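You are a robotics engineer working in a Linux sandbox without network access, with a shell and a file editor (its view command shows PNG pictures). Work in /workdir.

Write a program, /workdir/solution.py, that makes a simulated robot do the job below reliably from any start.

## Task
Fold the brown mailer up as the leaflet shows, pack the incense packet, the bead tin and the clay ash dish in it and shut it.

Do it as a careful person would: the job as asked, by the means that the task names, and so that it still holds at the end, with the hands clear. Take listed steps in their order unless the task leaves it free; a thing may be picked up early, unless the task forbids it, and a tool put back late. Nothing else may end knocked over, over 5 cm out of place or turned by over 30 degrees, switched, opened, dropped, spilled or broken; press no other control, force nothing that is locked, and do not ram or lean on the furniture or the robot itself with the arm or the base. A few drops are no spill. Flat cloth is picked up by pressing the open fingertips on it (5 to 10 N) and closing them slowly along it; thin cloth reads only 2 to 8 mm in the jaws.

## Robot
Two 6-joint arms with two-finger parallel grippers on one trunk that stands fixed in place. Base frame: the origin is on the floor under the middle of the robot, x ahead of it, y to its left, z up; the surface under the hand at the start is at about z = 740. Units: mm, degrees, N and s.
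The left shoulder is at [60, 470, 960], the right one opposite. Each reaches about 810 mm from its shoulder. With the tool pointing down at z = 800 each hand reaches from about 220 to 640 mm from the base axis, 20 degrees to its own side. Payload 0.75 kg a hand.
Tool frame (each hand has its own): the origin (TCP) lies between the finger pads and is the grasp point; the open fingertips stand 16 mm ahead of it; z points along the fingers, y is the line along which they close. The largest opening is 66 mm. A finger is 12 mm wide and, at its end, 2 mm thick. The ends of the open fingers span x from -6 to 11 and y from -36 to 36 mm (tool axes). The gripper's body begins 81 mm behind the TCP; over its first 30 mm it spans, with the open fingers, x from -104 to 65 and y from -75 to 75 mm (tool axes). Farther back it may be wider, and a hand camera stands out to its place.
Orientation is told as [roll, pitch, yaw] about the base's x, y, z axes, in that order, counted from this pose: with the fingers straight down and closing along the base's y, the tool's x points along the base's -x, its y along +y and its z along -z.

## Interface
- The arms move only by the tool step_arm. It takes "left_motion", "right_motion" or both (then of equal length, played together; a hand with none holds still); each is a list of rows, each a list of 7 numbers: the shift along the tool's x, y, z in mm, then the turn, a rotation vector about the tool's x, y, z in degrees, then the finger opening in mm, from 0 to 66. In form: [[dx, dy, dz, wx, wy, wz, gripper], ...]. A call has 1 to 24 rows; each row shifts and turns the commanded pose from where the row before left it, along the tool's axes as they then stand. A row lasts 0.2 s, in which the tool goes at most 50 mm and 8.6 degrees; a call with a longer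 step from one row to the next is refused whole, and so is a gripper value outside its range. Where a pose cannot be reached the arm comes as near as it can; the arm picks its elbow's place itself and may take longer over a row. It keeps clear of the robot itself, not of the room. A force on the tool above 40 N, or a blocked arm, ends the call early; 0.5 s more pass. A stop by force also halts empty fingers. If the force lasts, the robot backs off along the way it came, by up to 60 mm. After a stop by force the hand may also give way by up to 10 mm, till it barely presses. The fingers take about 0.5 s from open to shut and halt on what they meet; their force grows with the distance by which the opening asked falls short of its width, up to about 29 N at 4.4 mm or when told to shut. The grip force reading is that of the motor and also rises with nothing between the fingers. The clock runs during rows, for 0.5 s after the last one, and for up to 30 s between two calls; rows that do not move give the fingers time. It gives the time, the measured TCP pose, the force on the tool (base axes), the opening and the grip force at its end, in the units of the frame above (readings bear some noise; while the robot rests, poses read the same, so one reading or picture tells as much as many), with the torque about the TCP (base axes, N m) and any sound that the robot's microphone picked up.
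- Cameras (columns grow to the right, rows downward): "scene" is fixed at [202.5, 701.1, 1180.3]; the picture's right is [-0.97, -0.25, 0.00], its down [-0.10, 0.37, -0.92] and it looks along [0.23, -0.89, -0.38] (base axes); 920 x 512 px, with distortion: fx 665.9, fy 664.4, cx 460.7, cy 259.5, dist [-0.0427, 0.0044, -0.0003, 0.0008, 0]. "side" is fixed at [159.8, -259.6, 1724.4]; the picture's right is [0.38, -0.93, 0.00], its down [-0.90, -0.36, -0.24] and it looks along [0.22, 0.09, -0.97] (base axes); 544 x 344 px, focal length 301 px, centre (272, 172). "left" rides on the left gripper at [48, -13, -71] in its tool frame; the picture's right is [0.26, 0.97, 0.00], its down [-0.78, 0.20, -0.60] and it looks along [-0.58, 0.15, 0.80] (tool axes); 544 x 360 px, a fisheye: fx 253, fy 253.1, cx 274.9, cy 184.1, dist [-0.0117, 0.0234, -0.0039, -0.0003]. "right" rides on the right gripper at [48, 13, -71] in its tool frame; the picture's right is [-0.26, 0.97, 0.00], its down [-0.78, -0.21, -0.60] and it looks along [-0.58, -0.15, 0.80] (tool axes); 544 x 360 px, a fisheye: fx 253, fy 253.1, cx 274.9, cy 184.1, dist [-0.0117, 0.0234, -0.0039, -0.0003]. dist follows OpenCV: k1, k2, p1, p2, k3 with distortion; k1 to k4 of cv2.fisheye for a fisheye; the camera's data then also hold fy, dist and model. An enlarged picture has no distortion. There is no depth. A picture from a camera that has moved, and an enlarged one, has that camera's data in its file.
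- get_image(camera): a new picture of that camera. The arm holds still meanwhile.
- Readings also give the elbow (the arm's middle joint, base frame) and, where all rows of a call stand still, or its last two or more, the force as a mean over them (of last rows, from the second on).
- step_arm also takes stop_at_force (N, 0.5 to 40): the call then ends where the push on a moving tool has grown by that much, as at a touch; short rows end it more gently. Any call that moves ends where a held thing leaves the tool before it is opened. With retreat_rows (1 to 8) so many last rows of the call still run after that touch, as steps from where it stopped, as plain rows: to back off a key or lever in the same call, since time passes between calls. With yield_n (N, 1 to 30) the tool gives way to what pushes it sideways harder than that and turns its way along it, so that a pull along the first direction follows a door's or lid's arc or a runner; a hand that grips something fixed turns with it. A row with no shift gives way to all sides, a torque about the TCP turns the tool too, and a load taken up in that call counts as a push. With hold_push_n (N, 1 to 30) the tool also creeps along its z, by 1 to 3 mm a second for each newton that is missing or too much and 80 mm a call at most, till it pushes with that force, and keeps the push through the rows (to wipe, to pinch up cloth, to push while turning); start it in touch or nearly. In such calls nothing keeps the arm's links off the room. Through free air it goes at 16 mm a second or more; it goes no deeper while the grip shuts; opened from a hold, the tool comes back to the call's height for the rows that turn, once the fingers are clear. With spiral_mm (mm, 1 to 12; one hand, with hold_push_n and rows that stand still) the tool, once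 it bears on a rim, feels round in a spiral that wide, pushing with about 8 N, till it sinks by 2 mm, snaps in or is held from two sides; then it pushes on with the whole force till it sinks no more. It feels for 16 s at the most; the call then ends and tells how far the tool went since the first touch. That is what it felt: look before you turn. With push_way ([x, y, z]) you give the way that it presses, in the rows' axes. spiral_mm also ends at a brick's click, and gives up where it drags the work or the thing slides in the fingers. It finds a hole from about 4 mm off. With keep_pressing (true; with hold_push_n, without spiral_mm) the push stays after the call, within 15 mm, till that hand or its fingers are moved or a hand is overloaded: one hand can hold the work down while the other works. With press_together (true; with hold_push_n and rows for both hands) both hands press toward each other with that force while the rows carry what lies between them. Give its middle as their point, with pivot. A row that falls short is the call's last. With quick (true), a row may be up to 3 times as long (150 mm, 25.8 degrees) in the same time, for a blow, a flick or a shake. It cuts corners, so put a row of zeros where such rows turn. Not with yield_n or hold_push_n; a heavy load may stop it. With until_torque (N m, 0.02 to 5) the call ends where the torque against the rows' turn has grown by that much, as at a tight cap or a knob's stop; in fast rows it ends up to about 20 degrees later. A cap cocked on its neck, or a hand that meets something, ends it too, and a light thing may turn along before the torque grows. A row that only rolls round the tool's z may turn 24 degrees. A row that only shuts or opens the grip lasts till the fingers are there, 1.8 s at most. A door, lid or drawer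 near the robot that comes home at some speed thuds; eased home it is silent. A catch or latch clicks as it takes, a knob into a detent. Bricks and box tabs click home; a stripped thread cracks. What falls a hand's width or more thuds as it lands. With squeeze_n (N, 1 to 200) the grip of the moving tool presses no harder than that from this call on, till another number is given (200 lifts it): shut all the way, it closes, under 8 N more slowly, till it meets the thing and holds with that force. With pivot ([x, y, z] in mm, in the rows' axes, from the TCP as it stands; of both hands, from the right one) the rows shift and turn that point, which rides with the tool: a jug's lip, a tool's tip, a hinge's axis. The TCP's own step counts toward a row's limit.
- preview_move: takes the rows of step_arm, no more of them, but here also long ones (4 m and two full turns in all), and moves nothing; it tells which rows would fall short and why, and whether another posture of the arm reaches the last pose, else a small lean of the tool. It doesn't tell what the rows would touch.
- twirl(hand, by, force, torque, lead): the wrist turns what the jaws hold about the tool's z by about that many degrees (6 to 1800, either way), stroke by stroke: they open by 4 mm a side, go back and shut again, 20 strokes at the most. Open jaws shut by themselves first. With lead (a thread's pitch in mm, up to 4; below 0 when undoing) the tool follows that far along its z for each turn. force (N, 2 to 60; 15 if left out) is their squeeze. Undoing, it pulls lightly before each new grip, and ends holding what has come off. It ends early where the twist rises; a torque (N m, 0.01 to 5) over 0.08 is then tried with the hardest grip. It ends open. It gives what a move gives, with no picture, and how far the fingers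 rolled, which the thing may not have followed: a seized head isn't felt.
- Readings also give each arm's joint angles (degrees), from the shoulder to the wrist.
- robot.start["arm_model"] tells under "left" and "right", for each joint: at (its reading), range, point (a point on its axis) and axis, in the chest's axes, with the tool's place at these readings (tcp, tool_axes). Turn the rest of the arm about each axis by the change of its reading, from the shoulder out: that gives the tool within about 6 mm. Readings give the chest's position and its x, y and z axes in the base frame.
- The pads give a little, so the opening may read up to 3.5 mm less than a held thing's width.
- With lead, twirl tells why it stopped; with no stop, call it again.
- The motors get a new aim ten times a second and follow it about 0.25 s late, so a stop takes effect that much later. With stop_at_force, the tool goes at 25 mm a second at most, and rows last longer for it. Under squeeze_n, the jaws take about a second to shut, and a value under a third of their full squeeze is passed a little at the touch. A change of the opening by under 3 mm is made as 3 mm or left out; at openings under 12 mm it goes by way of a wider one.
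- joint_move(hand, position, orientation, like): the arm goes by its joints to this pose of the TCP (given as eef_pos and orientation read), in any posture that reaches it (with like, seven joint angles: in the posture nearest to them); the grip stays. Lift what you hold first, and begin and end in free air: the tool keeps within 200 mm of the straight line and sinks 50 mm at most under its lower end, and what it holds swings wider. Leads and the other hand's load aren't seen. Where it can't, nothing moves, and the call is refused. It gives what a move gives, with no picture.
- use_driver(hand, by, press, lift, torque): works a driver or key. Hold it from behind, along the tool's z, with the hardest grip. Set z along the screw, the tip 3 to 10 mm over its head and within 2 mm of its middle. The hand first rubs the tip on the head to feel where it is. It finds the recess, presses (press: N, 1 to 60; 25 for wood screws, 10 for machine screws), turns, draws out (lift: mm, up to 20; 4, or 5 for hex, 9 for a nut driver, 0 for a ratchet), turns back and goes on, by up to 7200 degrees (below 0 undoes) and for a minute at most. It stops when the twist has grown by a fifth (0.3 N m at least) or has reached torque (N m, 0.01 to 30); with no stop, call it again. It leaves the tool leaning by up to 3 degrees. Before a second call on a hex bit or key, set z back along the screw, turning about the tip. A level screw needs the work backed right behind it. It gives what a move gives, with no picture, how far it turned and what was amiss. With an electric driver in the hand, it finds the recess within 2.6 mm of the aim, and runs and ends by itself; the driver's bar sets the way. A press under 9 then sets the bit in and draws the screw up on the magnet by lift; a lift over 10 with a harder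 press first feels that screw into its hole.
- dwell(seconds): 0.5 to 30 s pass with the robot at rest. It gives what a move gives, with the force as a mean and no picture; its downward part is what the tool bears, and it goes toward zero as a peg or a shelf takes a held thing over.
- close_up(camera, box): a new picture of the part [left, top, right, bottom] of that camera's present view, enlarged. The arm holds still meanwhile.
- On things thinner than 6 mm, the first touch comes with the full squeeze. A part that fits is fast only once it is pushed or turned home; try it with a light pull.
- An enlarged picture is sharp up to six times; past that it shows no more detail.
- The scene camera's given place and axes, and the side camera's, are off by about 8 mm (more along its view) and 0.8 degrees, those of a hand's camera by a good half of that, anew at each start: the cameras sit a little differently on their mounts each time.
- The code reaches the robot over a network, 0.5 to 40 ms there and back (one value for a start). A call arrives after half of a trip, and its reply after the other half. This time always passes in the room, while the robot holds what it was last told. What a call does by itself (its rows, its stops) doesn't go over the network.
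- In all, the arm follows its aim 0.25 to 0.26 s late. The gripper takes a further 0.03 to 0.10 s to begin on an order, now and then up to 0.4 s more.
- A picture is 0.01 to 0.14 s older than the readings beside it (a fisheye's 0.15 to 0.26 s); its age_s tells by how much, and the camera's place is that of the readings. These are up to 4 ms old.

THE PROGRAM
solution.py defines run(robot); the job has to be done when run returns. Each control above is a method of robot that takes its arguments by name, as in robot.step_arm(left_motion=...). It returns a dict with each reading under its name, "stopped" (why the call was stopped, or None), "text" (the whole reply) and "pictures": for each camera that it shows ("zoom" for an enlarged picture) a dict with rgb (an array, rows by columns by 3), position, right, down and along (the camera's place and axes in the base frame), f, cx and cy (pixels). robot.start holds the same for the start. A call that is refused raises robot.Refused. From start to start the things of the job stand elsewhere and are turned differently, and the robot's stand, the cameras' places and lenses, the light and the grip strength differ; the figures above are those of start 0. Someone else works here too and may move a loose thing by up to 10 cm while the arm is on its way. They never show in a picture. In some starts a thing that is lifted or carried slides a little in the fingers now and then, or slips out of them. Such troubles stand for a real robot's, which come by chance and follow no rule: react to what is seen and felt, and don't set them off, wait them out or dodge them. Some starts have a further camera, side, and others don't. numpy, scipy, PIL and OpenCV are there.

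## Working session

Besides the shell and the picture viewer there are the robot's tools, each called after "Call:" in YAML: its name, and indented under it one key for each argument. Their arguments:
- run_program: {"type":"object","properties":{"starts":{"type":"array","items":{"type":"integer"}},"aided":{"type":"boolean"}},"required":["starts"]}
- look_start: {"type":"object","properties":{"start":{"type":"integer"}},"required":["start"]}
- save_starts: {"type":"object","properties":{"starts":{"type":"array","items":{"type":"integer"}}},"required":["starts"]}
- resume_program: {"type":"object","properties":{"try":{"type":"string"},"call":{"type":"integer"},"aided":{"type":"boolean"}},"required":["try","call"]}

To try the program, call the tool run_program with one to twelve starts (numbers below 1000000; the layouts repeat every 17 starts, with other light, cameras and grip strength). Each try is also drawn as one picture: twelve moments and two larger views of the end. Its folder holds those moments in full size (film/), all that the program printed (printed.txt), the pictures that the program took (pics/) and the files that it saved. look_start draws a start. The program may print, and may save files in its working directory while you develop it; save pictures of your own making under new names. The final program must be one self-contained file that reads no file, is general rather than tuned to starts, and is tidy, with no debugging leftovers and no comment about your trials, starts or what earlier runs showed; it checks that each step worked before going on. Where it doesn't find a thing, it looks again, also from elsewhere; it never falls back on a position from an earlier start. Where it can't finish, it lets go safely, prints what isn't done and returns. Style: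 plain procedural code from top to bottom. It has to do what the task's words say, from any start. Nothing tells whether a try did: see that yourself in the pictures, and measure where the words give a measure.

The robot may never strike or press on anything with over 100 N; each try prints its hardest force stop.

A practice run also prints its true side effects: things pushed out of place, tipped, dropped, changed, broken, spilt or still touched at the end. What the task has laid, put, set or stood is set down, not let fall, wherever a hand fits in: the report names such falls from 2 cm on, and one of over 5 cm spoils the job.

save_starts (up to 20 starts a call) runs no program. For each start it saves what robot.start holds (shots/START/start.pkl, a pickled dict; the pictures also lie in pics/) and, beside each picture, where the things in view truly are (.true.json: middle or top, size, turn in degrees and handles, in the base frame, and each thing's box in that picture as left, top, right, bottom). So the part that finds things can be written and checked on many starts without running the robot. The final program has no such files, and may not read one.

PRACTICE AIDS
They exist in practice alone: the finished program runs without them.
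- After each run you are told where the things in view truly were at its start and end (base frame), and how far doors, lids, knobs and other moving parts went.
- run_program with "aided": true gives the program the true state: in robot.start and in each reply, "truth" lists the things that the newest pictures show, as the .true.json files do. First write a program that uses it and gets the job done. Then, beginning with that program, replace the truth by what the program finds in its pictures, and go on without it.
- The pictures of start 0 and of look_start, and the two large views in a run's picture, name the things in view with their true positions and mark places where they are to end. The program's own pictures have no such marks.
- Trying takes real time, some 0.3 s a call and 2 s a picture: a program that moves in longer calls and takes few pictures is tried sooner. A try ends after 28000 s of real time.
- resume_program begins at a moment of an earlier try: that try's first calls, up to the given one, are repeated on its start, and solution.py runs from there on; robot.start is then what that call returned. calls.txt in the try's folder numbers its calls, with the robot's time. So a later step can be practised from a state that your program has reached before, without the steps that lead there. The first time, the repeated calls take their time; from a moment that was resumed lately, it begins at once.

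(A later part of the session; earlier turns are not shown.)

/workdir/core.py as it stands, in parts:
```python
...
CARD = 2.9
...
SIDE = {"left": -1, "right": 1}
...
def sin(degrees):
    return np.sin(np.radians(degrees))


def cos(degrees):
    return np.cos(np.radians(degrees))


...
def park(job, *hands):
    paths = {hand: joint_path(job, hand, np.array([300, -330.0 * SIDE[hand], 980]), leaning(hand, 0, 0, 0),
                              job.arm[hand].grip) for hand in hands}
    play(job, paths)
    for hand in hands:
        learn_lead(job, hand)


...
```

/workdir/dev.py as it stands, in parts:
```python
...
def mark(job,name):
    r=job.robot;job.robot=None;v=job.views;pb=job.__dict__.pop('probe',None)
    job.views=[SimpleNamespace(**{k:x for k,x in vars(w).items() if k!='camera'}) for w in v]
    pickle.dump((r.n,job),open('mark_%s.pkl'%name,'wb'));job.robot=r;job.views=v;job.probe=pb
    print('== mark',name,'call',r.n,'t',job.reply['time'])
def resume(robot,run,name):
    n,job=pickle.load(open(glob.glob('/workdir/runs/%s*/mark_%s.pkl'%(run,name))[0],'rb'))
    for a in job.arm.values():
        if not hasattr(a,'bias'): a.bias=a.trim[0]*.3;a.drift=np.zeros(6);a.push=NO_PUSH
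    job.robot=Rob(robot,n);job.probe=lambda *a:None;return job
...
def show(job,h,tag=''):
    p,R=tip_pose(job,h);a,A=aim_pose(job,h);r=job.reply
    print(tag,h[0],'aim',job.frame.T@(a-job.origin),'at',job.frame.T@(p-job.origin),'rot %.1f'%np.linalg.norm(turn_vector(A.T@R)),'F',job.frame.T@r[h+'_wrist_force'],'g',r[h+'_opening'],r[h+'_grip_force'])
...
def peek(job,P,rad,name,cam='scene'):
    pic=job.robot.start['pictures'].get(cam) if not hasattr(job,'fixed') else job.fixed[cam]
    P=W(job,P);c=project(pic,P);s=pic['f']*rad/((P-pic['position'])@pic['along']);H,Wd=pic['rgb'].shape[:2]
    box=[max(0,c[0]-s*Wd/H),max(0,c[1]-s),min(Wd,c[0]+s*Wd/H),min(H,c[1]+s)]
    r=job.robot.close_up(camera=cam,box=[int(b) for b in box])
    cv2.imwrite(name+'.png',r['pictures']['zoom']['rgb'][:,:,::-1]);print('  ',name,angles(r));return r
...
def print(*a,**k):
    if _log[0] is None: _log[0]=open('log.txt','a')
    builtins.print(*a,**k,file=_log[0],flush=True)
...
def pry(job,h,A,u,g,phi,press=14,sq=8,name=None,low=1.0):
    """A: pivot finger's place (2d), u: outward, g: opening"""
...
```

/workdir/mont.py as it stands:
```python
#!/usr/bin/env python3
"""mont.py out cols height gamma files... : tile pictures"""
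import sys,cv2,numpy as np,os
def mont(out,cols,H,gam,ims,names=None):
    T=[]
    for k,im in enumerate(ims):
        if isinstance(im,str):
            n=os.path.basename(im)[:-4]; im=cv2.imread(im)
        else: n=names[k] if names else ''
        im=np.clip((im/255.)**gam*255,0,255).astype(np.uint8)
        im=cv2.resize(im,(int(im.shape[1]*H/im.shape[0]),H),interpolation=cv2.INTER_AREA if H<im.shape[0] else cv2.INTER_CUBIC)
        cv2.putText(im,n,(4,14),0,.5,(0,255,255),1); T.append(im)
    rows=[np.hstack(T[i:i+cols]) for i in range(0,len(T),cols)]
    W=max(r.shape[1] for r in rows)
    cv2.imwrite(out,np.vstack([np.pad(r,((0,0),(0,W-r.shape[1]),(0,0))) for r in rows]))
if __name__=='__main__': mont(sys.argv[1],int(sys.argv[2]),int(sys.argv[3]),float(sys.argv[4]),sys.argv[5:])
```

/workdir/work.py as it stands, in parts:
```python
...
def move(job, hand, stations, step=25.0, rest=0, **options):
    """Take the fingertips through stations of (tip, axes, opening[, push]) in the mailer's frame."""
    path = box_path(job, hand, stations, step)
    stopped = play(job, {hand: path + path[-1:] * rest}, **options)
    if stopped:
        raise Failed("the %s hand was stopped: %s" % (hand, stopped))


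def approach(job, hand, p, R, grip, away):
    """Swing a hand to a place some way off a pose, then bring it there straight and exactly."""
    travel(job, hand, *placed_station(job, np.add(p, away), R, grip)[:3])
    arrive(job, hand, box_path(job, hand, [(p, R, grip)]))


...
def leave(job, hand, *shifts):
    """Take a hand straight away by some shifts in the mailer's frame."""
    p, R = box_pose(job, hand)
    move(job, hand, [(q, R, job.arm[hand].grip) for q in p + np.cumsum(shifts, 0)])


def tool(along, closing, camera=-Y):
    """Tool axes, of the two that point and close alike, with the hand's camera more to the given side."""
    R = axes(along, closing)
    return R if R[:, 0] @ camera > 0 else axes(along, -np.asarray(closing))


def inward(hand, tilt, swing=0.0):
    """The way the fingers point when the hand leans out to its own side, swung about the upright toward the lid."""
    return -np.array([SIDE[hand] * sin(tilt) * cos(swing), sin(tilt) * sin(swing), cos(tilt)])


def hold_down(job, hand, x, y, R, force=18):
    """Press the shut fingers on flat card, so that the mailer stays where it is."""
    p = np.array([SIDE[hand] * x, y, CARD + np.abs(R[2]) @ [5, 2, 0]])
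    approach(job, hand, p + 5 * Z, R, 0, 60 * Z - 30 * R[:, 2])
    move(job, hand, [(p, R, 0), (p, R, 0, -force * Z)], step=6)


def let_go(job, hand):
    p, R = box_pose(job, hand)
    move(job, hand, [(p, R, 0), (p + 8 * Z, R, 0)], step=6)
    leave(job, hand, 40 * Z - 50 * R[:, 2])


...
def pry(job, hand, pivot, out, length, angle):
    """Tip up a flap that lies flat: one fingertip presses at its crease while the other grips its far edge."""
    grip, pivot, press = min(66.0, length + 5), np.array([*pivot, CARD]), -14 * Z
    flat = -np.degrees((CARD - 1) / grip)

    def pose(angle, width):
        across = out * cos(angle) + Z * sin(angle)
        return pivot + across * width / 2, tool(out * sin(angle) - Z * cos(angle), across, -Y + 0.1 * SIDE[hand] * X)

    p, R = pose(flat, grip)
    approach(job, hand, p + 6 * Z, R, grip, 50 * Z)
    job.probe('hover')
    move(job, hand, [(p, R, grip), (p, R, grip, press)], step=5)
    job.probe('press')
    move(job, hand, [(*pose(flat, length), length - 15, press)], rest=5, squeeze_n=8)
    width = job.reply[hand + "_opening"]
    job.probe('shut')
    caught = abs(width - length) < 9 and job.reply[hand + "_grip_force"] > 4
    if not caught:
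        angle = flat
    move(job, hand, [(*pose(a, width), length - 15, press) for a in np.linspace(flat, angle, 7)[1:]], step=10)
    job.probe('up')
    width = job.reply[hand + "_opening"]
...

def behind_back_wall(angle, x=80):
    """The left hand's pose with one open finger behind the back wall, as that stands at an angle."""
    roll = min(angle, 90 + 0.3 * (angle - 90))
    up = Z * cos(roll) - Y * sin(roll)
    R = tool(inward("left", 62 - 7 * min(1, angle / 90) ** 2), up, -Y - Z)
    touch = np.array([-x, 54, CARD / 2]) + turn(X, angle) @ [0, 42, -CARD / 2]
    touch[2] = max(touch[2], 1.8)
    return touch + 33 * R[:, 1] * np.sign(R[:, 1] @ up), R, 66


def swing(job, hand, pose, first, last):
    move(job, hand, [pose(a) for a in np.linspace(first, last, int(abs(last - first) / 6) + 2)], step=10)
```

View /workdir/a.png

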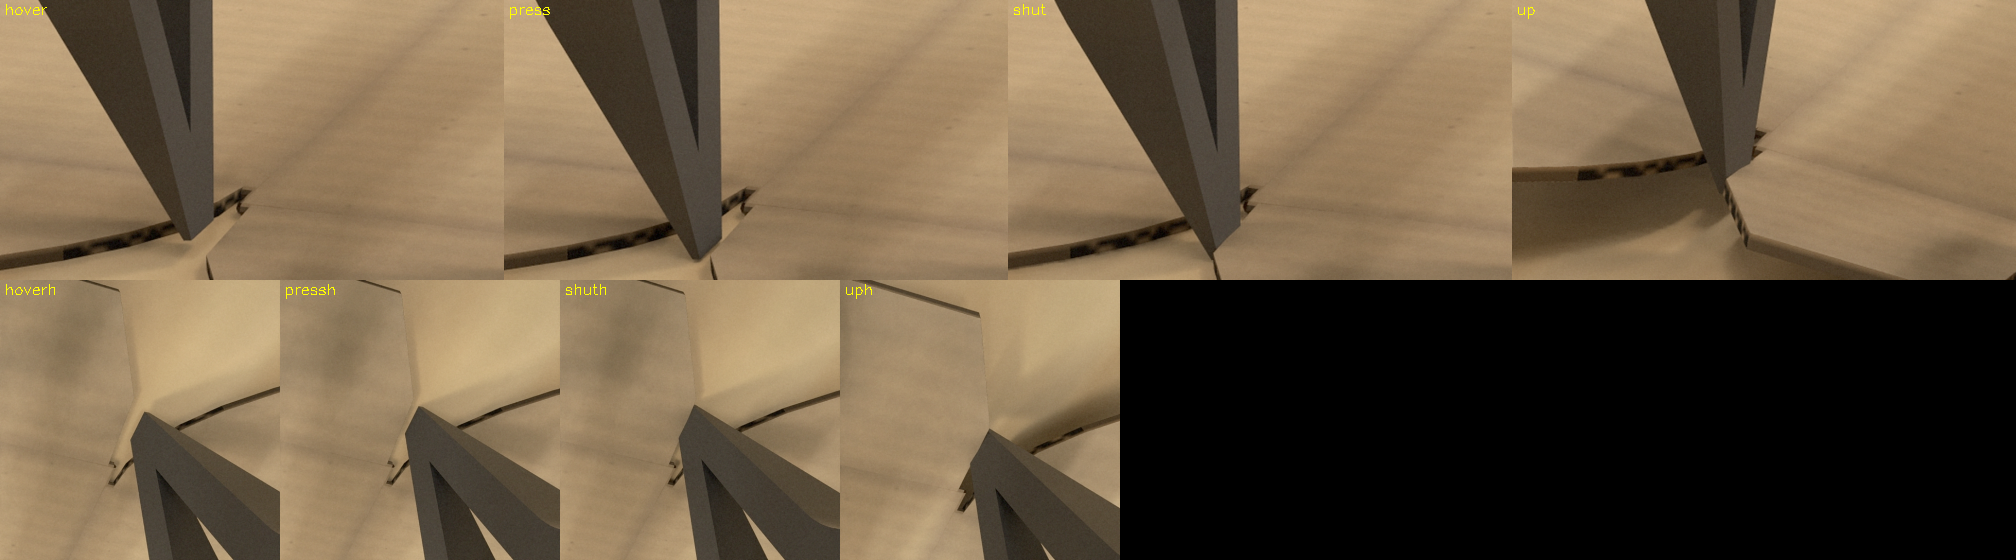

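```bash
cd /workdir && cat > solution.py <<'E'
import sys; sys.path.insert(0,'/workdir')
from dev import *
def pry2(job, hand, pivot, out, length, angles_,sq,press,low):
    grip, pivot, press = min(66.0, length + 5), np.array([*pivot, CARD]), -press * Z
    flat = -np.degrees((CARD - low) / grip)
    def pose(angle, width):
        across = out * cos(angle) + Z * sin(angle)
        return pivot + across * width / 2, tool(out * sin(angle) - Z * cos(angle), across, -Y + 0.1 * SIDE[hand] * X)
    p, R = pose(flat, grip)
    approach(job, hand, p + 6 * Z, R, grip, 50 * Z)
    move(job, hand, [(p, R, grip), (p, R, grip, press)], step=5)
    move(job, hand, [(*pose(flat, length), length - 15, press)], rest=5, squeeze_n=sq)
    width = job.reply[hand + "_opening"];show(job,hand)
    for a,b in zip([flat]+angles_,angles_):
        move(job, hand, [(*pose(a, width), length - 15, press) for a in np.linspace(a,b, 3)[1:]], step=10)
        show(job,hand);peek(job,[-103,54+60*cos(b),60*sin(b)],30,'u%d'%b)
def run(robot):
    job=resume(robot,'023_start4','drag')
    pry2(job,'left',(-102,52),Y,61,[7,14,21,28,35,42,51,60],12,22,0.5)
E
```

```text
(no output)
```

Call:
resume_program:
  try: "023_start4"
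  call: 63
  aided: true

```text
start 4: the program ran to its end; ended at 116 s after 22 calls; force stops 0; side effects: mailer left side is still touched; mailer is still touched; picture: runs/027_start4/film.png
truly, at the start (base frame, mm): brown mailer middle [373.0, -67.0, 741.0], turned -77.0 degrees; incense packet middle [321.0, -357.0, 749.0], turned 145.0 degrees; brown mailer inside top [377.0, -66.0, 743.0], turned -77.0 degrees; bead tin middle [567.0, 291.0, 749.0], turned 32.0 degrees; clay ash dish middle [567.0, -237.0, 748.0], turned -143.0 degrees; brown mailer left outer wall middle [345.0, 55.0, 741.0], turned to -0.0 degrees (shut 90.0, open 0.0); brown mailer left wall top middle [337.0, 89.0, 741.0], turned to 0.0 degrees (shut 90.0, open 0.0); brown mailer left inner wall middle [329.0, 122.0, 741.0], turned to 0.0 degrees (shut 90.0, open 0.0); brown mailer left back ear middle [429.0, 63.0, 741.0], turned to 0.0 degrees (shut 90.0, open 0.0); brown mailer left front ear middle [265.0, 25.0, 741.0], turned to -0.0 degrees (shut 90.0, open 0.0); brown mailer right front ear middle [317.0, -197.0, 741.0], turned to -0.0 degrees (shut 90.0, open 0.0); brown mailer right wall top middle [410.0, -222.0, 741.0], turned to 0.0 degrees (shut 90.0, open 0.0); brown mailer right outer wall middle [402.0, -188.0, 741.0], turned to -0.0 degrees (shut 90.0, open 0.0); brown mailer right inner wall middle [418.0, -256.0, 741.0], turned to 0.0 degrees (shut 90.0, open 0.0); brown mailer back wall middle [457.0, -47.0, 741.0], turned to -0.0 degrees (shut 90.0, open 0.0); brown mailer front wall middle [290.0, -86.0, 741.0], turned to 0.0 degrees (shut 90.0, open 0.0)
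truly, at the end (base frame, mm): brown mailer middle [373.0, 19.0, 743.0], turned -88.0 degrees; incense packet middle [321.0, -357.0, 749.0], turned 145.0 degrees; brown mailer inside top [377.0, 20.0, 744.0], turned -88.0 degrees; bead tin middle [567.0, 291.0, 749.0], turned 32.0 degrees; clay ash dish middle [567.0, -237.0, 748.0], turned -143.0 degrees; brown mailer left back ear middle [453.0, 136.0, 743.0], turned to 0.1 degrees (shut 90.0, open 0.0); brown mailer left outer wall middle [369.0, 144.0, 743.0], turned to -0.0 degrees (shut 90.0, open 0.0); brown mailer left wall top middle [367.0, 179.0, 743.0], turned to 0.3 degrees (shut 90.0, open 0.0); brown mailer back wall middle [459.0, 22.0, 744.0], turned to 5.0 degrees (shut 90.0, open 0.0); brown mailer left inner wall middle [366.0, 213.0, 743.0], turned to -0.0 degrees (shut 90.0, open 0.0); brown mailer left lid wing middle [539.0, 130.0, 749.0], turned to 0.1 degrees (shut 90.0, open 0.0); brown mailer left front ear middle [285.0, 130.0, 745.0], turned to 0.6 degrees (shut 90.0, open 0.0); brown mailer lid middle [542.0, 25.0, 749.0], turned to -0.1 degrees (shut 90.0, open 0.0); brown mailer front wall middle [288.0, 16.0, 744.0], turned to 0.1 degrees (shut 90.0, open 0.0); brown mailer right back ear middle [461.0, -91.0, 744.0], turned to 0.1 degrees (shut 90.0, open 0.0); brown mailer tuck flap middle [622.0, 28.0, 754.0], turned to -0.1 degrees (shut 90.0, open 0.0)
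truly, parts that move: brown mailer left outer wall turns from 90 (shut) to 0 (open) degrees: -0 at the start, -0 to 0.2 on the way, -0 at the end; brown mailer left wall top turns from 90 (shut) to 0 (open) degrees: 0 at the start, 0 to 0.3 on the way, 0.3 at the end; brown mailer left inner wall turns from 90 (shut) to 0 (open) degrees: 0 at the start, 0 to 0 on the way, -0 at the end; brown mailer left back ear turns from 90 (shut) to 0 (open) degrees: 0 at the start, 0 to 10.2 on the way, 0.1 at the end; brown mailer left front ear turns from 90 (shut) to 0 (open) degrees: -0 at the start, -0 to 0.6 on the way, 0.6 at the end; brown mailer right front ear turns from 90 (shut) to 0 (open) degrees: -0 at the start, -0 to 0.1 on the way, 0.1 at the end; brown mailer right wall top turns from 90 (shut) to 0 (open) degrees: 0 at the start, 0 to 0.3 on the way, 0.3 at the end; brown mailer right outer wall turns from 90 (shut) to 0 (open) degrees: -0 at the start, -0 to -0 on the way, -0 at the end
```

```bash
cd /workdir/runs/027_* && cat log.txt && python3 ../../mont.py ../../a.png 4 250 0.7 u7.png u14.png u21.png u28.png u35.png u42.png u51.png u60.png
```

```text
 l aim [-102.    82.5    1.8] at [-104.8   84.     2.5] rot 0.4 F [ 2.1  5.1 15.4] g 62.3 10.6
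 l aim [-102.    82.9    6.7] at [-105.    83.6    7.2] rot 0.9 F [ 1.8  3.5 16.1] g 62.0 10.1
   u7 lbe=4.5 bw=8.6 [([374.0, 19.0, 742.0], -88.0, 0)]
 l aim [-102.    82.2   10.4] at [-105.4   82.9   11. ] rot 1.2 F [ 1.1  4.2 16.3] g 61.7 10.5
   u14 lbe=9.5 bw=14.9 [([374.0, 19.0, 742.0], -88.0, 0)]
 l aim [-102.    81.1   14.1] at [-105.6   81.7   14.7] rot 1.3 F [ 0.9  4.7 15.8] g 60.5 9.3
   u21 lbe=10.2 bw=21.8 lfe=0.6 [([374.0, 19.0, 742.0], -88.0, 0)]
 l aim [-102.    79.5   17.5] at [-106.    76.5   14.1] rot 1.4 F [ 0.8  0.2 15.5] g 44.6 0.0
   u28 bw=3.0 lfe=0.6 [([373.0, 19.0, 744.0], -88.0, 2)]
 l aim [-102.    77.5   20.8] at [-106.1   74.6   16.7] rot 1.5 F [ 1.2  1.6 13.8] g 44.3 0.2
   u35 bw=3.0 lfe=0.6 [([373.0, 19.0, 743.0], -88.0, 1)]
 l aim [-102.    75.1   23.7] at [-106.4   72.9   18.5] rot 1.5 F [ 0.1 -0.4 19.8] g 43.7 0.2
   u42 bw=3.0 lfe=0.6 [([373.0, 19.0, 743.0], -88.0, 2)]
 l aim [-102.    71.6   27.1] at [-106.2   70.3   20.3] rot 1.3 F [-0.9  0.4 19.8] g 43.4 0.0
   u51 bw=4.8 lfe=0.6 [([373.0, 19.0, 746.0], -88.0, 5)]
 l aim [-102.    67.6   29.9] at [-107.    67.2   22.2] rot 1.6 F [-0.1 -0.1 17.6] g 43.1 0.0
   u60 bw=5.0 lfe=0.6 [([373.0, 19.0, 743.0], -88.0, 1)]
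```

View /workdir/a.png

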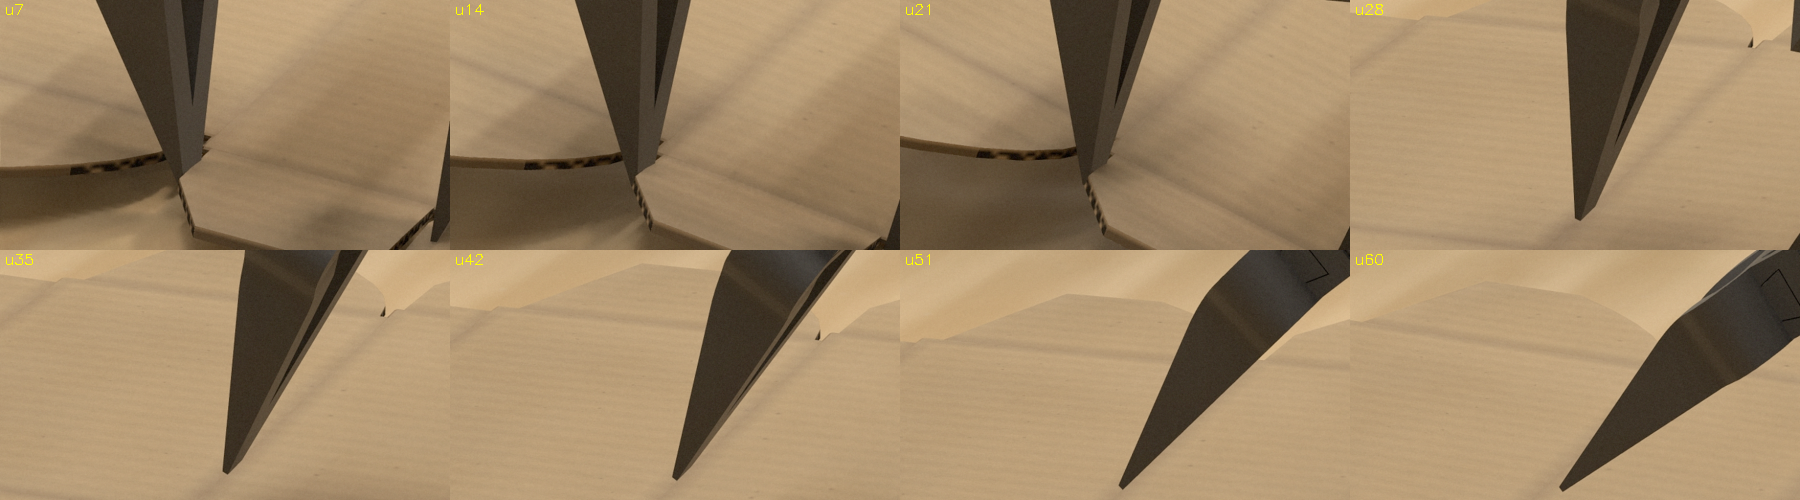

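```bash
cd /workdir && python3 - <<'E'
s=open('solution.py').read()
s=s.replace("peek(job,[-103,54+60*cos(b),60*sin(b)],30,'u%d'%b)","peek(job,[-103,54+30*cos(b),30*sin(b)],28,'u%d'%b)")
s=s.replace("pry2(job,'left',(-102,52),Y,61,[7,14,21,28,35,42,51,60],12,22,0.5)","pry2(job,'left',(-100,50.5),Y,62,[10,18,22,26,30,36,46,58],9,28,0.5)")
open('solution.py','w').write(s)
E
```

```text
(no output)
```

Call:
resume_program:
  try: "023_start4"
  call: 63
  aided: true

```text
start 4: the program ran to its end; ended at 118 s after 23 calls; force stops 0; side effects: mailer left back ear is still touched; mailer left side is still touched; picture: runs/028_start4/film.png
truly, at the start (base frame, mm): brown mailer middle [373.0, -67.0, 741.0], turned -77.0 degrees; incense packet middle [321.0, -357.0, 749.0], turned 145.0 degrees; brown mailer inside top [377.0, -66.0, 743.0], turned -77.0 degrees; bead tin middle [567.0, 291.0, 749.0], turned 32.0 degrees; clay ash dish middle [567.0, -237.0, 748.0], turned -143.0 degrees; brown mailer left outer wall middle [345.0, 55.0, 741.0], turned to -0.0 degrees (shut 90.0, open 0.0); brown mailer left wall top middle [337.0, 89.0, 741.0], turned to 0.0 degrees (shut 90.0, open 0.0); brown mailer left inner wall middle [329.0, 122.0, 741.0], turned to 0.0 degrees (shut 90.0, open 0.0); brown mailer left back ear middle [429.0, 63.0, 741.0], turned to 0.0 degrees (shut 90.0, open 0.0); brown mailer left front ear middle [265.0, 25.0, 741.0], turned to -0.0 degrees (shut 90.0, open 0.0); brown mailer right front ear middle [317.0, -197.0, 741.0], turned to -0.0 degrees (shut 90.0, open 0.0); brown mailer right wall top middle [410.0, -222.0, 741.0], turned to 0.0 degrees (shut 90.0, open 0.0); brown mailer right outer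 wall middle [402.0, -188.0, 741.0], turned to -0.0 degrees (shut 90.0, open 0.0); brown mailer right inner wall middle [418.0, -256.0, 741.0], turned to 0.0 degrees (shut 90.0, open 0.0); brown mailer back wall middle [457.0, -47.0, 741.0], turned to -0.0 degrees (shut 90.0, open 0.0); brown mailer front wall middle [290.0, -86.0, 741.0], turned to 0.0 degrees (shut 90.0, open 0.0)
truly, at the end (base frame, mm): brown mailer middle [372.0, 20.0, 743.0], turned -88.0 degrees; incense packet middle [321.0, -357.0, 749.0], turned 145.0 degrees; brown mailer inside top [376.0, 20.0, 745.0], turned -88.0 degrees; bead tin middle [567.0, 291.0, 749.0], turned 32.0 degrees; clay ash dish middle [567.0, -237.0, 748.0], turned -143.0 degrees; brown mailer left back ear middle [435.0, 137.0, 767.0], turned to 5.7 degrees (shut 90.0, open 0.0); brown mailer left outer wall middle [366.0, 145.0, 741.0], turned to 1.2 degrees (shut 90.0, open 0.0); brown mailer left lid wing middle [485.0, 132.0, 838.0], turned to 0.1 degrees (shut 90.0, open 0.0); brown mailer left wall top middle [365.0, 179.0, 742.0], turned to 0.3 degrees (shut 90.0, open 0.0); brown mailer back wall middle [443.0, 23.0, 770.0], turned to 56.6 degrees (shut 90.0, open 0.0); brown mailer left inner wall middle [363.0, 214.0, 742.0], turned to -0.0 degrees (shut 90.0, open 0.0); brown mailer lid middle [489.0, 27.0, 840.0], turned to -0.0 degrees (shut 90.0, open 0.0); brown mailer left front ear middle [283.0, 130.0, 742.0], turned to 1.4 degrees (shut 90.0, open 0.0); brown mailer front wall middle [286.0, 16.0, 743.0], turned to 0.1 degrees (shut 90.0, open 0.0); brown mailer tuck flap middle [533.0, 30.0, 907.0], turned to -0.0 degrees (shut 90.0, open 0.0); brown mailer right back ear middle [447.0, -90.0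, 771.0], turned to 0.1 degrees (shut 90.0, open 0.0)
truly, parts that move: brown mailer left outer wall turns from 90 (shut) to 0 (open) degrees: -0 at the start, -0 to 1.9 on the way, 1.2 at the end; brown mailer left wall top turns from 90 (shut) to 0 (open) degrees: 0 at the start, 0 to 0.3 on the way, 0.3 at the end; brown mailer left inner wall turns from 90 (shut) to 0 (open) degrees: 0 at the start, 0 to 0 on the way, -0 at the end; brown mailer left back ear turns from 90 (shut) to 0 (open) degrees: 0 at the start, 0 to 7.9 on the way, 5.7 at the end; brown mailer left front ear turns from 90 (shut) to 0 (open) degrees: -0 at the start, -0 to 1.7 on the way, 1.4 at the end; brown mailer right front ear turns from 90 (shut) to 0 (open) degrees: -0 at the start, -0 to 0.1 on the way, 0.1 at the end; brown mailer right wall top turns from 90 (shut) to 0 (open) degrees: 0 at the start, 0 to 0.3 on the way, 0.3 at the end; brown mailer right outer wall turns from 90 (shut) to 0 (open) degrees: -0 at the start, -0 to -0 on the way, -0 at the end
```

```bash
cd /workdir/runs/028_* && cat log.txt && python3 ../../mont.py ../../a.png 4 250 0.7 u10.png u18.png u22.png u26.png u30.png u36.png u46.png u58.png
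```

```text
 l aim [-100.    81.5    1.8] at [-101.9   83.1    2.5] rot 0.4 F [ 3.5  7.3 18.3] g 63.5 7.0
 l aim [-100.    81.8    8.4] at [-102.5   82.6    8.7] rot 1.0 F [ 4.3  6.2 19.1] g 62.9 8.2
   u10 lbe=4.2 bw=12.0 [([374.0, 19.0, 742.0], -88.0, 0)]
 l aim [-100.    80.7   12.7] at [-102.9   81.    13.4] rot 1.1 F [ 3.5  4.7 20.1] g 62.6 8.5
   u18 lbe=6.8 low=0.8 bw=20.4 lfe=0.7 [([374.0, 19.0, 743.0], -88.0, 1)]
 l aim [-100.    79.9   14.8] at [-103.1   80.3   15.3] rot 1.4 F [ 4.4  5.3 19.7] g 62.0 7.5
   u22 lbe=7.1 low=1.1 bw=24.4 lfe=1.1 [([374.0, 19.0, 743.0], -88.0, 1)]
 l aim [-100.    79.    16.8] at [-103.2   79.2   17.3] rot 1.5 F [ 3.5  4.4 21.4] g 61.7 8.0
   u26 lbe=7.4 low=1.3 bw=28.7 lfe=1.3 [([374.0, 19.0, 743.0], -88.0, 1)]
 l aim [-100.    78.    18.8] at [-103.5   78.1   19.2] rot 1.7 F [ 3.7  4.1 19.2] g 61.4 7.7
   u30 lbe=7.9 low=1.4 bw=32.8 lfe=1.4 [([374.0, 19.0, 744.0], -88.0, 1)]
 l aim [-100.    76.2   21.6] at [-104.4   76.9   21.3] rot 1.4 F [ 2.7  6.2 16.4] g 58.0 6.5
   u36 lbe=7.8 low=1.5 bw=37.3 lfe=1.4 [([373.0, 19.0, 744.0], -88.0, 1)]
 l aim [-100.    72.6   25.7] at [-105.8   74.5   23.9] rot 2.0 F [ 0.9  2.5 26. ] g 56.7 8.7
   u46 lbe=6.2 low=1.9 bw=45.2 lfe=1.7 [([372.0, 20.0, 744.0], -87.0, 2)]
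 l aim [-100.    67.3   29.8] at [-105.9   70.    27.6] rot 1.7 F [ 0.5  1.1 27.7] g 56.7 8.8
   u58 lbe=5.7 low=1.2 bw=56.6 lfe=1.4 [([372.0, 20.0, 743.0], -88.0, 1)]
```

View /workdir/a.png

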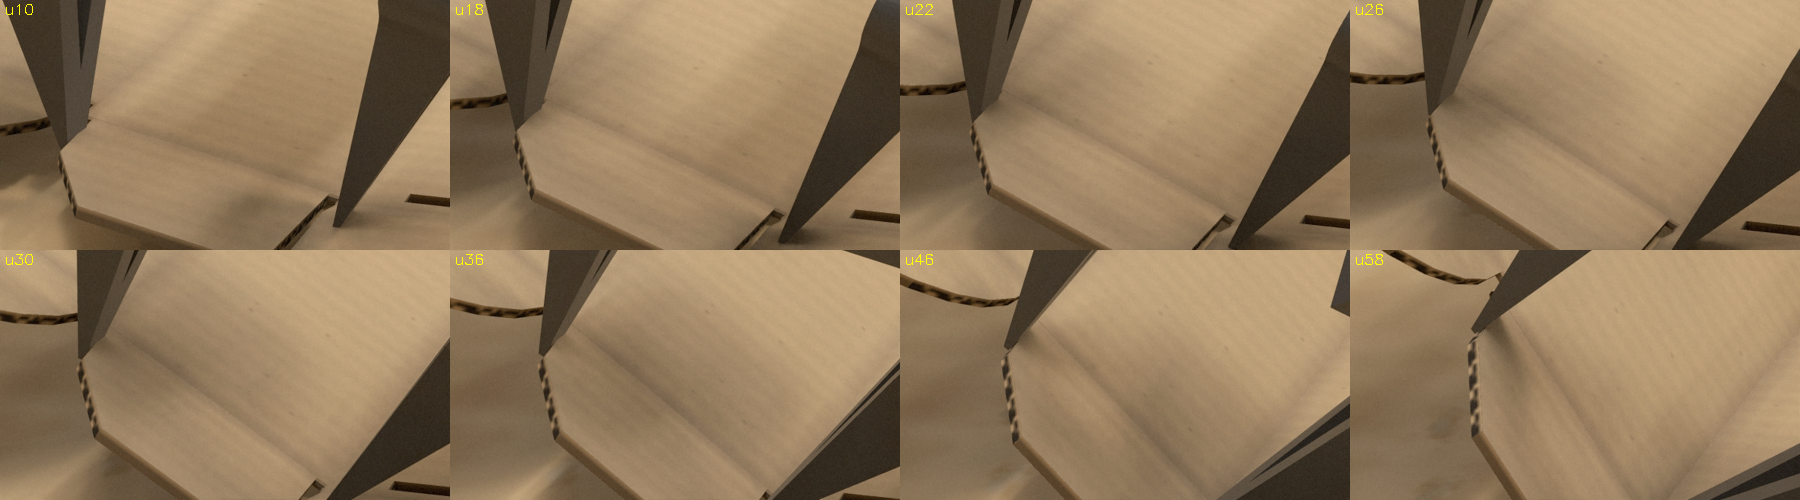

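```bash
cd /workdir && python3 - <<'E'
s=open('work.py').read()
s=s.replace("np.array([*pivot, CARD]), -14 * Z","np.array([*pivot, CARD]), -26 * Z").replace("(CARD - 1) / grip","(CARD - 0.5) / grip")
s=s.replace("""    width = job.reply[hand + "_opening"]
    grip = min(66.0, width + 5)""","""    width = job.reply[hand + "_opening"]
    caught = caught and width > length - 10
    grip = min(66.0, width + 5)""")
s=s.replace('''def behind_back_wall(angle, x=80):''','''def behind_back_wall(angle, x=72):''').replace('62 - 7 * min(1, angle / 90) ** 2','64 - 9 * min(1, angle / 90) ** 2')
open('work.py','w').write(s)
E
cat > solution.py <<'E'
import sys; sys.path.insert(0,'/workdir')
from dev import *
def run(robot):
    job=resume(robot,'023_start4','drag')
    job.probe=lambda n:n=='up' and (show(job,'left'),peek(job,[-50,70,40],110,'a0'))
    print(pry(job,'left',(-100,50.5),Y,62,40))
    leave(job,'left',[-60,0,60])
    hold_down(job,'right',55,-28,tool(inward('right',40),Y,-Z))
    peek(job,[0,50,60],150,'a1')
    p,R,g=behind_back_wall(5,150)
    approach(job,'left',p,R,g,[-20,0,60])
    move(job,'left',[behind_back_wall(5)],step=12);show(job,'left')
    peek(job,[0,50,60],150,'a2')
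    for a,b in ((5,25),(25,50),(50,85),(85,40)):
        swing(job,'left',behind_back_wall,a,b);show(job,'left')
        peek(job,[0,50,60],150,'b%d'%b)
    mark(job,'b1')
    let_go(job,'right')
    hold_down(job,'right',145,0,tool(inward('right',35),X),22)
    for a,b in ((40,90),(90,115),(115,130),(130,142),(142,75)):
        swing(job,'left',behind_back_wall,a,b);show(job,'left')
        peek(job,[0,50,60],150,'c%d'%b)
    leave(job,'left',[-90,0,40],[0,0,80]);let_go(job,'right');park(job,'left','right')
    peek(job,[0,50,60],150,'d')
    mark(job,'back')
E
```

```text
(no output)
```

Call:
resume_program:
  try: "023_start4"
  call: 63
  aided: true

```text
start 4: the program ran to its end; ended at 180 s after 55 calls; force stops 0; side effects: none; picture: runs/029_start4/film.png
truly, at the start (base frame, mm): brown mailer middle [373.0, -67.0, 741.0], turned -77.0 degrees; incense packet middle [321.0, -357.0, 749.0], turned 145.0 degrees; brown mailer inside top [377.0, -66.0, 743.0], turned -77.0 degrees; bead tin middle [567.0, 291.0, 749.0], turned 32.0 degrees; clay ash dish middle [567.0, -237.0, 748.0], turned -143.0 degrees; brown mailer left outer wall middle [345.0, 55.0, 741.0], turned to -0.0 degrees (shut 90.0, open 0.0); brown mailer left wall top middle [337.0, 89.0, 741.0], turned to 0.0 degrees (shut 90.0, open 0.0); brown mailer left inner wall middle [329.0, 122.0, 741.0], turned to 0.0 degrees (shut 90.0, open 0.0); brown mailer left back ear middle [429.0, 63.0, 741.0], turned to 0.0 degrees (shut 90.0, open 0.0); brown mailer left front ear middle [265.0, 25.0, 741.0], turned to -0.0 degrees (shut 90.0, open 0.0); brown mailer right front ear middle [317.0, -197.0, 741.0], turned to -0.0 degrees (shut 90.0, open 0.0); brown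 mailer right wall top middle [410.0, -222.0, 741.0], turned to 0.0 degrees (shut 90.0, open 0.0); brown mailer right outer wall middle [402.0, -188.0, 741.0], turned to -0.0 degrees (shut 90.0, open 0.0); brown mailer right inner wall middle [418.0, -256.0, 741.0], turned to 0.0 degrees (shut 90.0, open 0.0); brown mailer back wall middle [457.0, -47.0, 741.0], turned to -0.0 degrees (shut 90.0, open 0.0); brown mailer front wall middle [290.0, -86.0, 741.0], turned to 0.0 degrees (shut 90.0, open 0.0)
truly, at the end (base frame, mm): brown mailer middle [393.0, 3.0, 742.0], turned -103.0 degrees; incense packet middle [321.0, -357.0, 749.0], turned 145.0 degrees; brown mailer inside top [397.0, 2.0, 743.0], turned -103.0 degrees; bead tin middle [567.0, 291.0, 749.0], turned 32.0 degrees; clay ash dish middle [567.0, -237.0, 748.0], turned -143.0 degrees; clay trunk middle [420.0, -463.0, 810.0], turned -90.0 degrees; clay bough middle [475.0, -405.0, 784.0], turned 0.0 degrees; brown mailer right inner wall middle [348.0, -186.0, 742.0], turned to -0.0 degrees (shut 90.0, open 0.0); brown mailer right wall top middle [356.0, -153.0, 742.0], turned to 0.6 degrees (shut 90.0, open 0.0); clay wreath middle [517.0, -463.0, 809.0], turned 0.0 degrees; pegged painting block middle [475.0, -435.0, 756.0], turned -90.0 degrees; brown mailer left inner wall middle [438.0, 192.0, 742.0], turned to 0.1 degrees (shut 90.0, open 0.0); brown mailer left front ear middle [338.0, 133.0, 742.0], turned to 0.4 degrees (shut 90.0, open 0.0); brown mailer left wall top middle [430.0, 158.0, 742.0], turned to -0.1 degrees (shut 90.0, open 0.0); brown mailer right outer wall middle [364.0, -119.0, 742.0], turned to -0.0 degrees (shut 90.0, open 0.0); brown mailer left outer wall middle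 [422.0, 125.0, 742.0], turned to 0.0 degrees (shut 90.0, open 0.0)
truly, parts that move: brown mailer left outer wall turns from 90 (shut) to 0 (open) degrees: -0 at the start, -0 to 0.3 on the way, 0 at the end; brown mailer left wall top turns from 90 (shut) to 0 (open) degrees: 0 at the start, -0.1 to 0.2 on the way, -0.1 at the end; brown mailer left inner wall turns from 90 (shut) to 0 (open) degrees: 0 at the start, 0 to 0.1 on the way, 0.1 at the end; brown mailer left back ear turns from 90 (shut) to 0 (open) degrees: 0 at the start, 0 to 14.6 on the way, 6.4 at the end; brown mailer left front ear turns from 90 (shut) to 0 (open) degrees: -0 at the start, -0 to 0.4 on the way, 0.4 at the end; brown mailer right front ear turns from 90 (shut) to 0 (open) degrees: -0 at the start, -0 to 0.1 on the way, 0 at the end; brown mailer right wall top turns from 90 (shut) to 0 (open) degrees: 0 at the start, 0 to 0.6 on the way, 0.6 at the end; brown mailer right outer wall turns from 90 (shut) to 0 (open) degrees: -0 at the start, -0.1 to 0.1 on the way, -0 at the end
```

```bash
cd /workdir/runs/029_* && cat log.txt && python3 ../../mont.py ../../a.png 4 250 0.8 a0.png a1.png a2.png b25.png b50.png b85.png b40.png c90.png c115.png c130.png c142.png d.png
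```

```text
 l aim [-100.    74.8   23.3] at [-103.1   69.2   18.4] rot 1.5 F [-1.1 -2.2 24.4] g 46.2 0.1
   a0 bw=0.5 llw=1.4 l=-0.5 [([375.0, 19.0, 742.0], -87.0, 0)]
False
   a1 lbe=0.5 [([375.0, 18.0, 741.0], -87.0, 0)]
 l aim [-57.6  92.8  33.2] at [-90.4 123.8  33.2] rot 4.6 F [-12.5  -0.1   4.5] g 66.0 0.1
   a2 lbe=0.5 llw=1.1 [([393.0, 4.0, 741.0], -101.0, 0)]
 l aim [-58.9  77.4  44. ] at [-85.5 105.8  44.3] rot 4.6 F [-8.   7.  -0.9] g 66.0 0.1
   b25 lbe=14.6 llw=1.1 bw=0.6 [([395.0, 2.0, 741.0], -103.0, 0)]
 l aim [-62.6  55.5  49.8] at [-62.5  55.   48.9] rot 0.4 F [ 1.8  2.7 -2.2] g 66.0 0.2
   b50 lbe=6.4 [([395.0, 2.0, 741.0], -103.0, 0)]
 l aim [-70.7  26.2  45.1] at [-70.9  25.5  44.7] rot 0.3 F [ 1.7  2.6 -3.1] g 66.0 0.0
   b85 lbe=6.4 [([395.0, 2.0, 741.0], -103.0, 0)]
 l aim [-60.8  64.4  48.5] at [-61.5  63.9  48.4] rot 0.4 F [-1.7 -2.6  1.7] g 66.0 0.0
   b40 lbe=6.4 [([395.0, 2.0, 741.0], -103.0, 0)]
== mark b1 call 96 t 146.0
 l aim [-72.   22.5  43.5] at [-72.4  21.3  42.9] rot 0.3 F [ 1.2  2.5 -2.5] g 66.0 0.1
   c90 rwt=0.6 lbe=6.4 [([394.0, 3.0, 741.0], -103.0, 0)]
 l aim [-74.    4.8  37.2] at [-74.2   4.4  37.5] rot 0.3 F [ 0.2  1.1 -1.8] g 66.0 0.0
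   c115 rwt=0.6 lbe=6.4 [([394.0, 3.0, 741.0], -103.0, 0)]
 l aim [-75.2  -4.4  29.9] at [-75.2  -5.5  30.2] rot 0.1 F [0.5 0.2 1.1] g 66.0 0.1
   c130 rwt=0.6 lbe=6.4 [([394.0, 3.0, 741.0], -103.0, 0)]
 l aim [-76.2 -10.4  22.4] at [-75.8 -11.3  23.7] rot 0.2 F [-0.2  0.2  0.7] g 66.0 0.0
   c142 rwt=0.6 lbe=6.4 [([394.0, 3.0, 741.0], -103.0, 0)]
 l aim [-68.1  34.1  47.8] at [-68.5  34.   48.4] rot 0.1 F [-0.6 -4.   0.7] g 66.0 0.0
   c75 rwt=0.6 lbe=6.4 [([394.0, 3.0, 741.0], -103.0, 0)]
   d rwt=0.6 [([393.0, 3.0, 742.0], -103.0, 0)]
== mark back call 118 t 180.0
```

View /workdir/a.png

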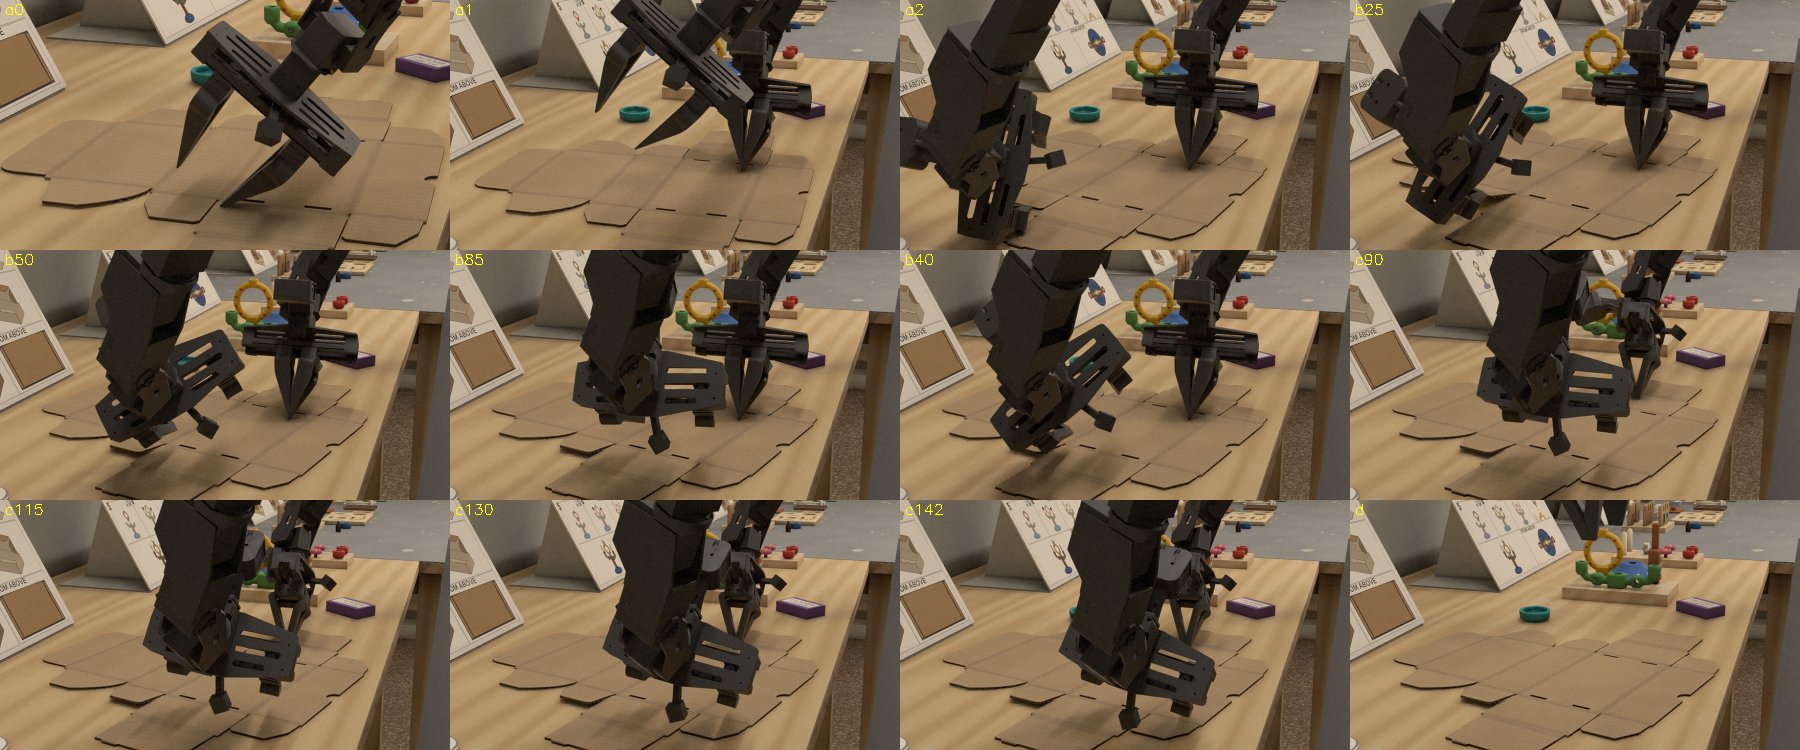

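```bash
cd /workdir && python3 - <<'E'
s=open('work.py').read()
s=s.replace("squeeze_n=8)","squeeze_n=10)")
s+='''

def behind_front_wall(angle, x=50):
    """The left hand's pose with one open finger carrying the front wall's edge, as that stands at an angle."""
    edge = np.array([-x, -54 - 63 * cos(angle) - CARD / 2 * sin(angle), CARD / 2 + 63 * sin(angle)])
    return edge + [0, 33, -14], tool(-Z, Y, -X), 66
'''
open('work.py','w').write(s)
E
cat > solution.py <<'E'
import sys; sys.path.insert(0,'/workdir')
from dev import *
def run(robot):
    job=resume(robot,'023_start4','drag')
    job.probe=lambda n:n in('shut','up') and (show(job,'left'),peek(job,[-50,-80,30],70,n))
    ok=pry(job,'left',(-50,-55.5),-Y,61.5,45);print(ok)
    peek(job,[-50,-80,30],70,'a1')
    mark(job,'pried')
E
```

```text
(no output)
```

Call:
resume_program:
  try: "023_start4"
  call: 63
  aided: true

```text
start 4: the program ran to its end; ended at 113 s after 13 calls; force stops 0; side effects: mailer is still touched; picture: runs/030_start4/film.png
truly, at the start (base frame, mm): brown mailer middle [373.0, -67.0, 741.0], turned -77.0 degrees; incense packet middle [321.0, -357.0, 749.0], turned 145.0 degrees; brown mailer inside top [377.0, -66.0, 743.0], turned -77.0 degrees; bead tin middle [567.0, 291.0, 749.0], turned 32.0 degrees; clay ash dish middle [567.0, -237.0, 748.0], turned -143.0 degrees; brown mailer left outer wall middle [345.0, 55.0, 741.0], turned to -0.0 degrees (shut 90.0, open 0.0); brown mailer left wall top middle [337.0, 89.0, 741.0], turned to 0.0 degrees (shut 90.0, open 0.0); brown mailer left inner wall middle [329.0, 122.0, 741.0], turned to 0.0 degrees (shut 90.0, open 0.0); brown mailer left back ear middle [429.0, 63.0, 741.0], turned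 to 0.0 degrees (shut 90.0, open 0.0); brown mailer left front ear middle [265.0, 25.0, 741.0], turned to -0.0 degrees (shut 90.0, open 0.0); brown mailer right front ear middle [317.0, -197.0, 741.0], turned to -0.0 degrees (shut 90.0, open 0.0); brown mailer right wall top middle [410.0, -222.0, 741.0], turned to 0.0 degrees (shut 90.0, open 0.0); brown mailer right outer wall middle [402.0, -188.0, 741.0], turned to -0.0 degrees (shut 90.0, open 0.0); brown mailer right inner wall middle [418.0, -256.0, 741.0], turned to 0.0 degrees (shut 90.0, open 0.0); brown mailer back wall middle [457.0, -47.0, 741.0], turned to -0.0 degrees (shut 90.0, open 0.0); brown mailer front wall middle [290.0, -86.0, 741.0], turned to 0.0 degrees (shut 90.0, open 0.0)
truly, at the end (base frame, mm): brown mailer middle [388.0, 22.0, 765.0], turned -87.0 degrees; incense packet middle [321.0, -357.0, 749.0], turned 145.0 degrees; brown mailer inside top [392.0, 22.0, 766.0], turned -87.0 degrees; bead tin middle [567.0, 291.0, 749.0], turned 32.0 degrees; clay ash dish middle [567.0, -237.0, 748.0], turned -143.0 degrees; brown mailer front wall middle [306.0, 17.0, 782.0], turned to 17.8 degrees (shut 90.0, open 0.0); brown mailer left front ear middle [300.0, 131.0, 781.0], turned to 0.1 degrees (shut 90.0, open 0.0); brown mailer left outer wall middle [381.0, 147.0, 765.0], turned to 0.1 degrees (shut 90.0, open 0.0); brown mailer left wall top middle [379.0, 182.0, 765.0], turned to 0.2 degrees (shut 90.0, open 0.0); brown mailer right front ear middle [313.0, -96.0, 781.0], turned to 0.1 degrees (shut 90.0, open 0.0); brown mailer back wall middle [473.0, 27.0, 758.0], turned to -0.1 degrees (shut 90.0, open 0.0); brown mailer left inner wall middle [377.0, 216.0, 765.0], turned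 to -0.0 degrees (shut 90.0, open 0.0); brown mailer left back ear middle [465.0, 141.0, 758.0], turned to 0.1 degrees (shut 90.0, open 0.0); brown mailer right outer wall middle [395.0, -103.0, 765.0], turned to 0.1 degrees (shut 90.0, open 0.0); brown mailer right wall top middle [398.0, -137.0, 765.0], turned to 0.3 degrees (shut 90.0, open 0.0); brown mailer right back ear middle [478.0, -86.0, 758.0], turned to 0.1 degrees (shut 90.0, open 0.0)
truly, parts that move: brown mailer left outer wall turns from 90 (shut) to 0 (open) degrees: -0 at the start, -0 to 0.1 on the way, 0.1 at the end; brown mailer left wall top turns from 90 (shut) to 0 (open) degrees: 0 at the start, 0 to 0.2 on the way, 0.2 at the end; brown mailer left inner wall turns from 90 (shut) to 0 (open) degrees: 0 at the start, 0 to 0 on the way, -0 at the end; brown mailer left back ear turns from 90 (shut) to 0 (open) degrees: 0 at the start, 0 to 0.1 on the way, 0.1 at the end; brown mailer left front ear turns from 90 (shut) to 0 (open) degrees: -0 at the start, -0 to 0.1 on the way, 0.1 at the end; brown mailer right front ear turns from 90 (shut) to 0 (open) degrees: -0 at the start, -0 to 0.1 on the way, 0.1 at the end; brown mailer right wall top turns from 90 (shut) to 0 (open) degrees: 0 at the start, 0 to 0.3 on the way, 0.3 at the end; brown mailer right outer wall turns from 90 (shut) to 0 (open) degrees: -0 at the start, -0 to 0.1 on the way, 0.1 at the end
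```

```bash
cd /workdir/runs/030_* && cat log.txt && python3 ../../mont.py ../../a.png 4 300 0.8 shut.png up.png a1.png
```

```text
 l aim [-50.  -86.2   1.8] at [-51.1 -86.5   1.2] rot 0.6 F [-1.6 -1.6 22. ] g 60.8 7.8
   shut  [([372.0, 20.0, 742.0], -88.0, 0)]
 l aim [-50.  -77.   24.4] at [-50.  -76.8  24.6] rot 1.9 F [-7.2 -6.1 27.5] g 60.5 8.6
   up fw=46.2 [([372.0, 20.0, 741.0], -88.0, 0)]
True
   a1 fw=17.8 [([388.0, 22.0, 765.0], -87.0, 5)]
== mark pried call 76 t 113.2
```

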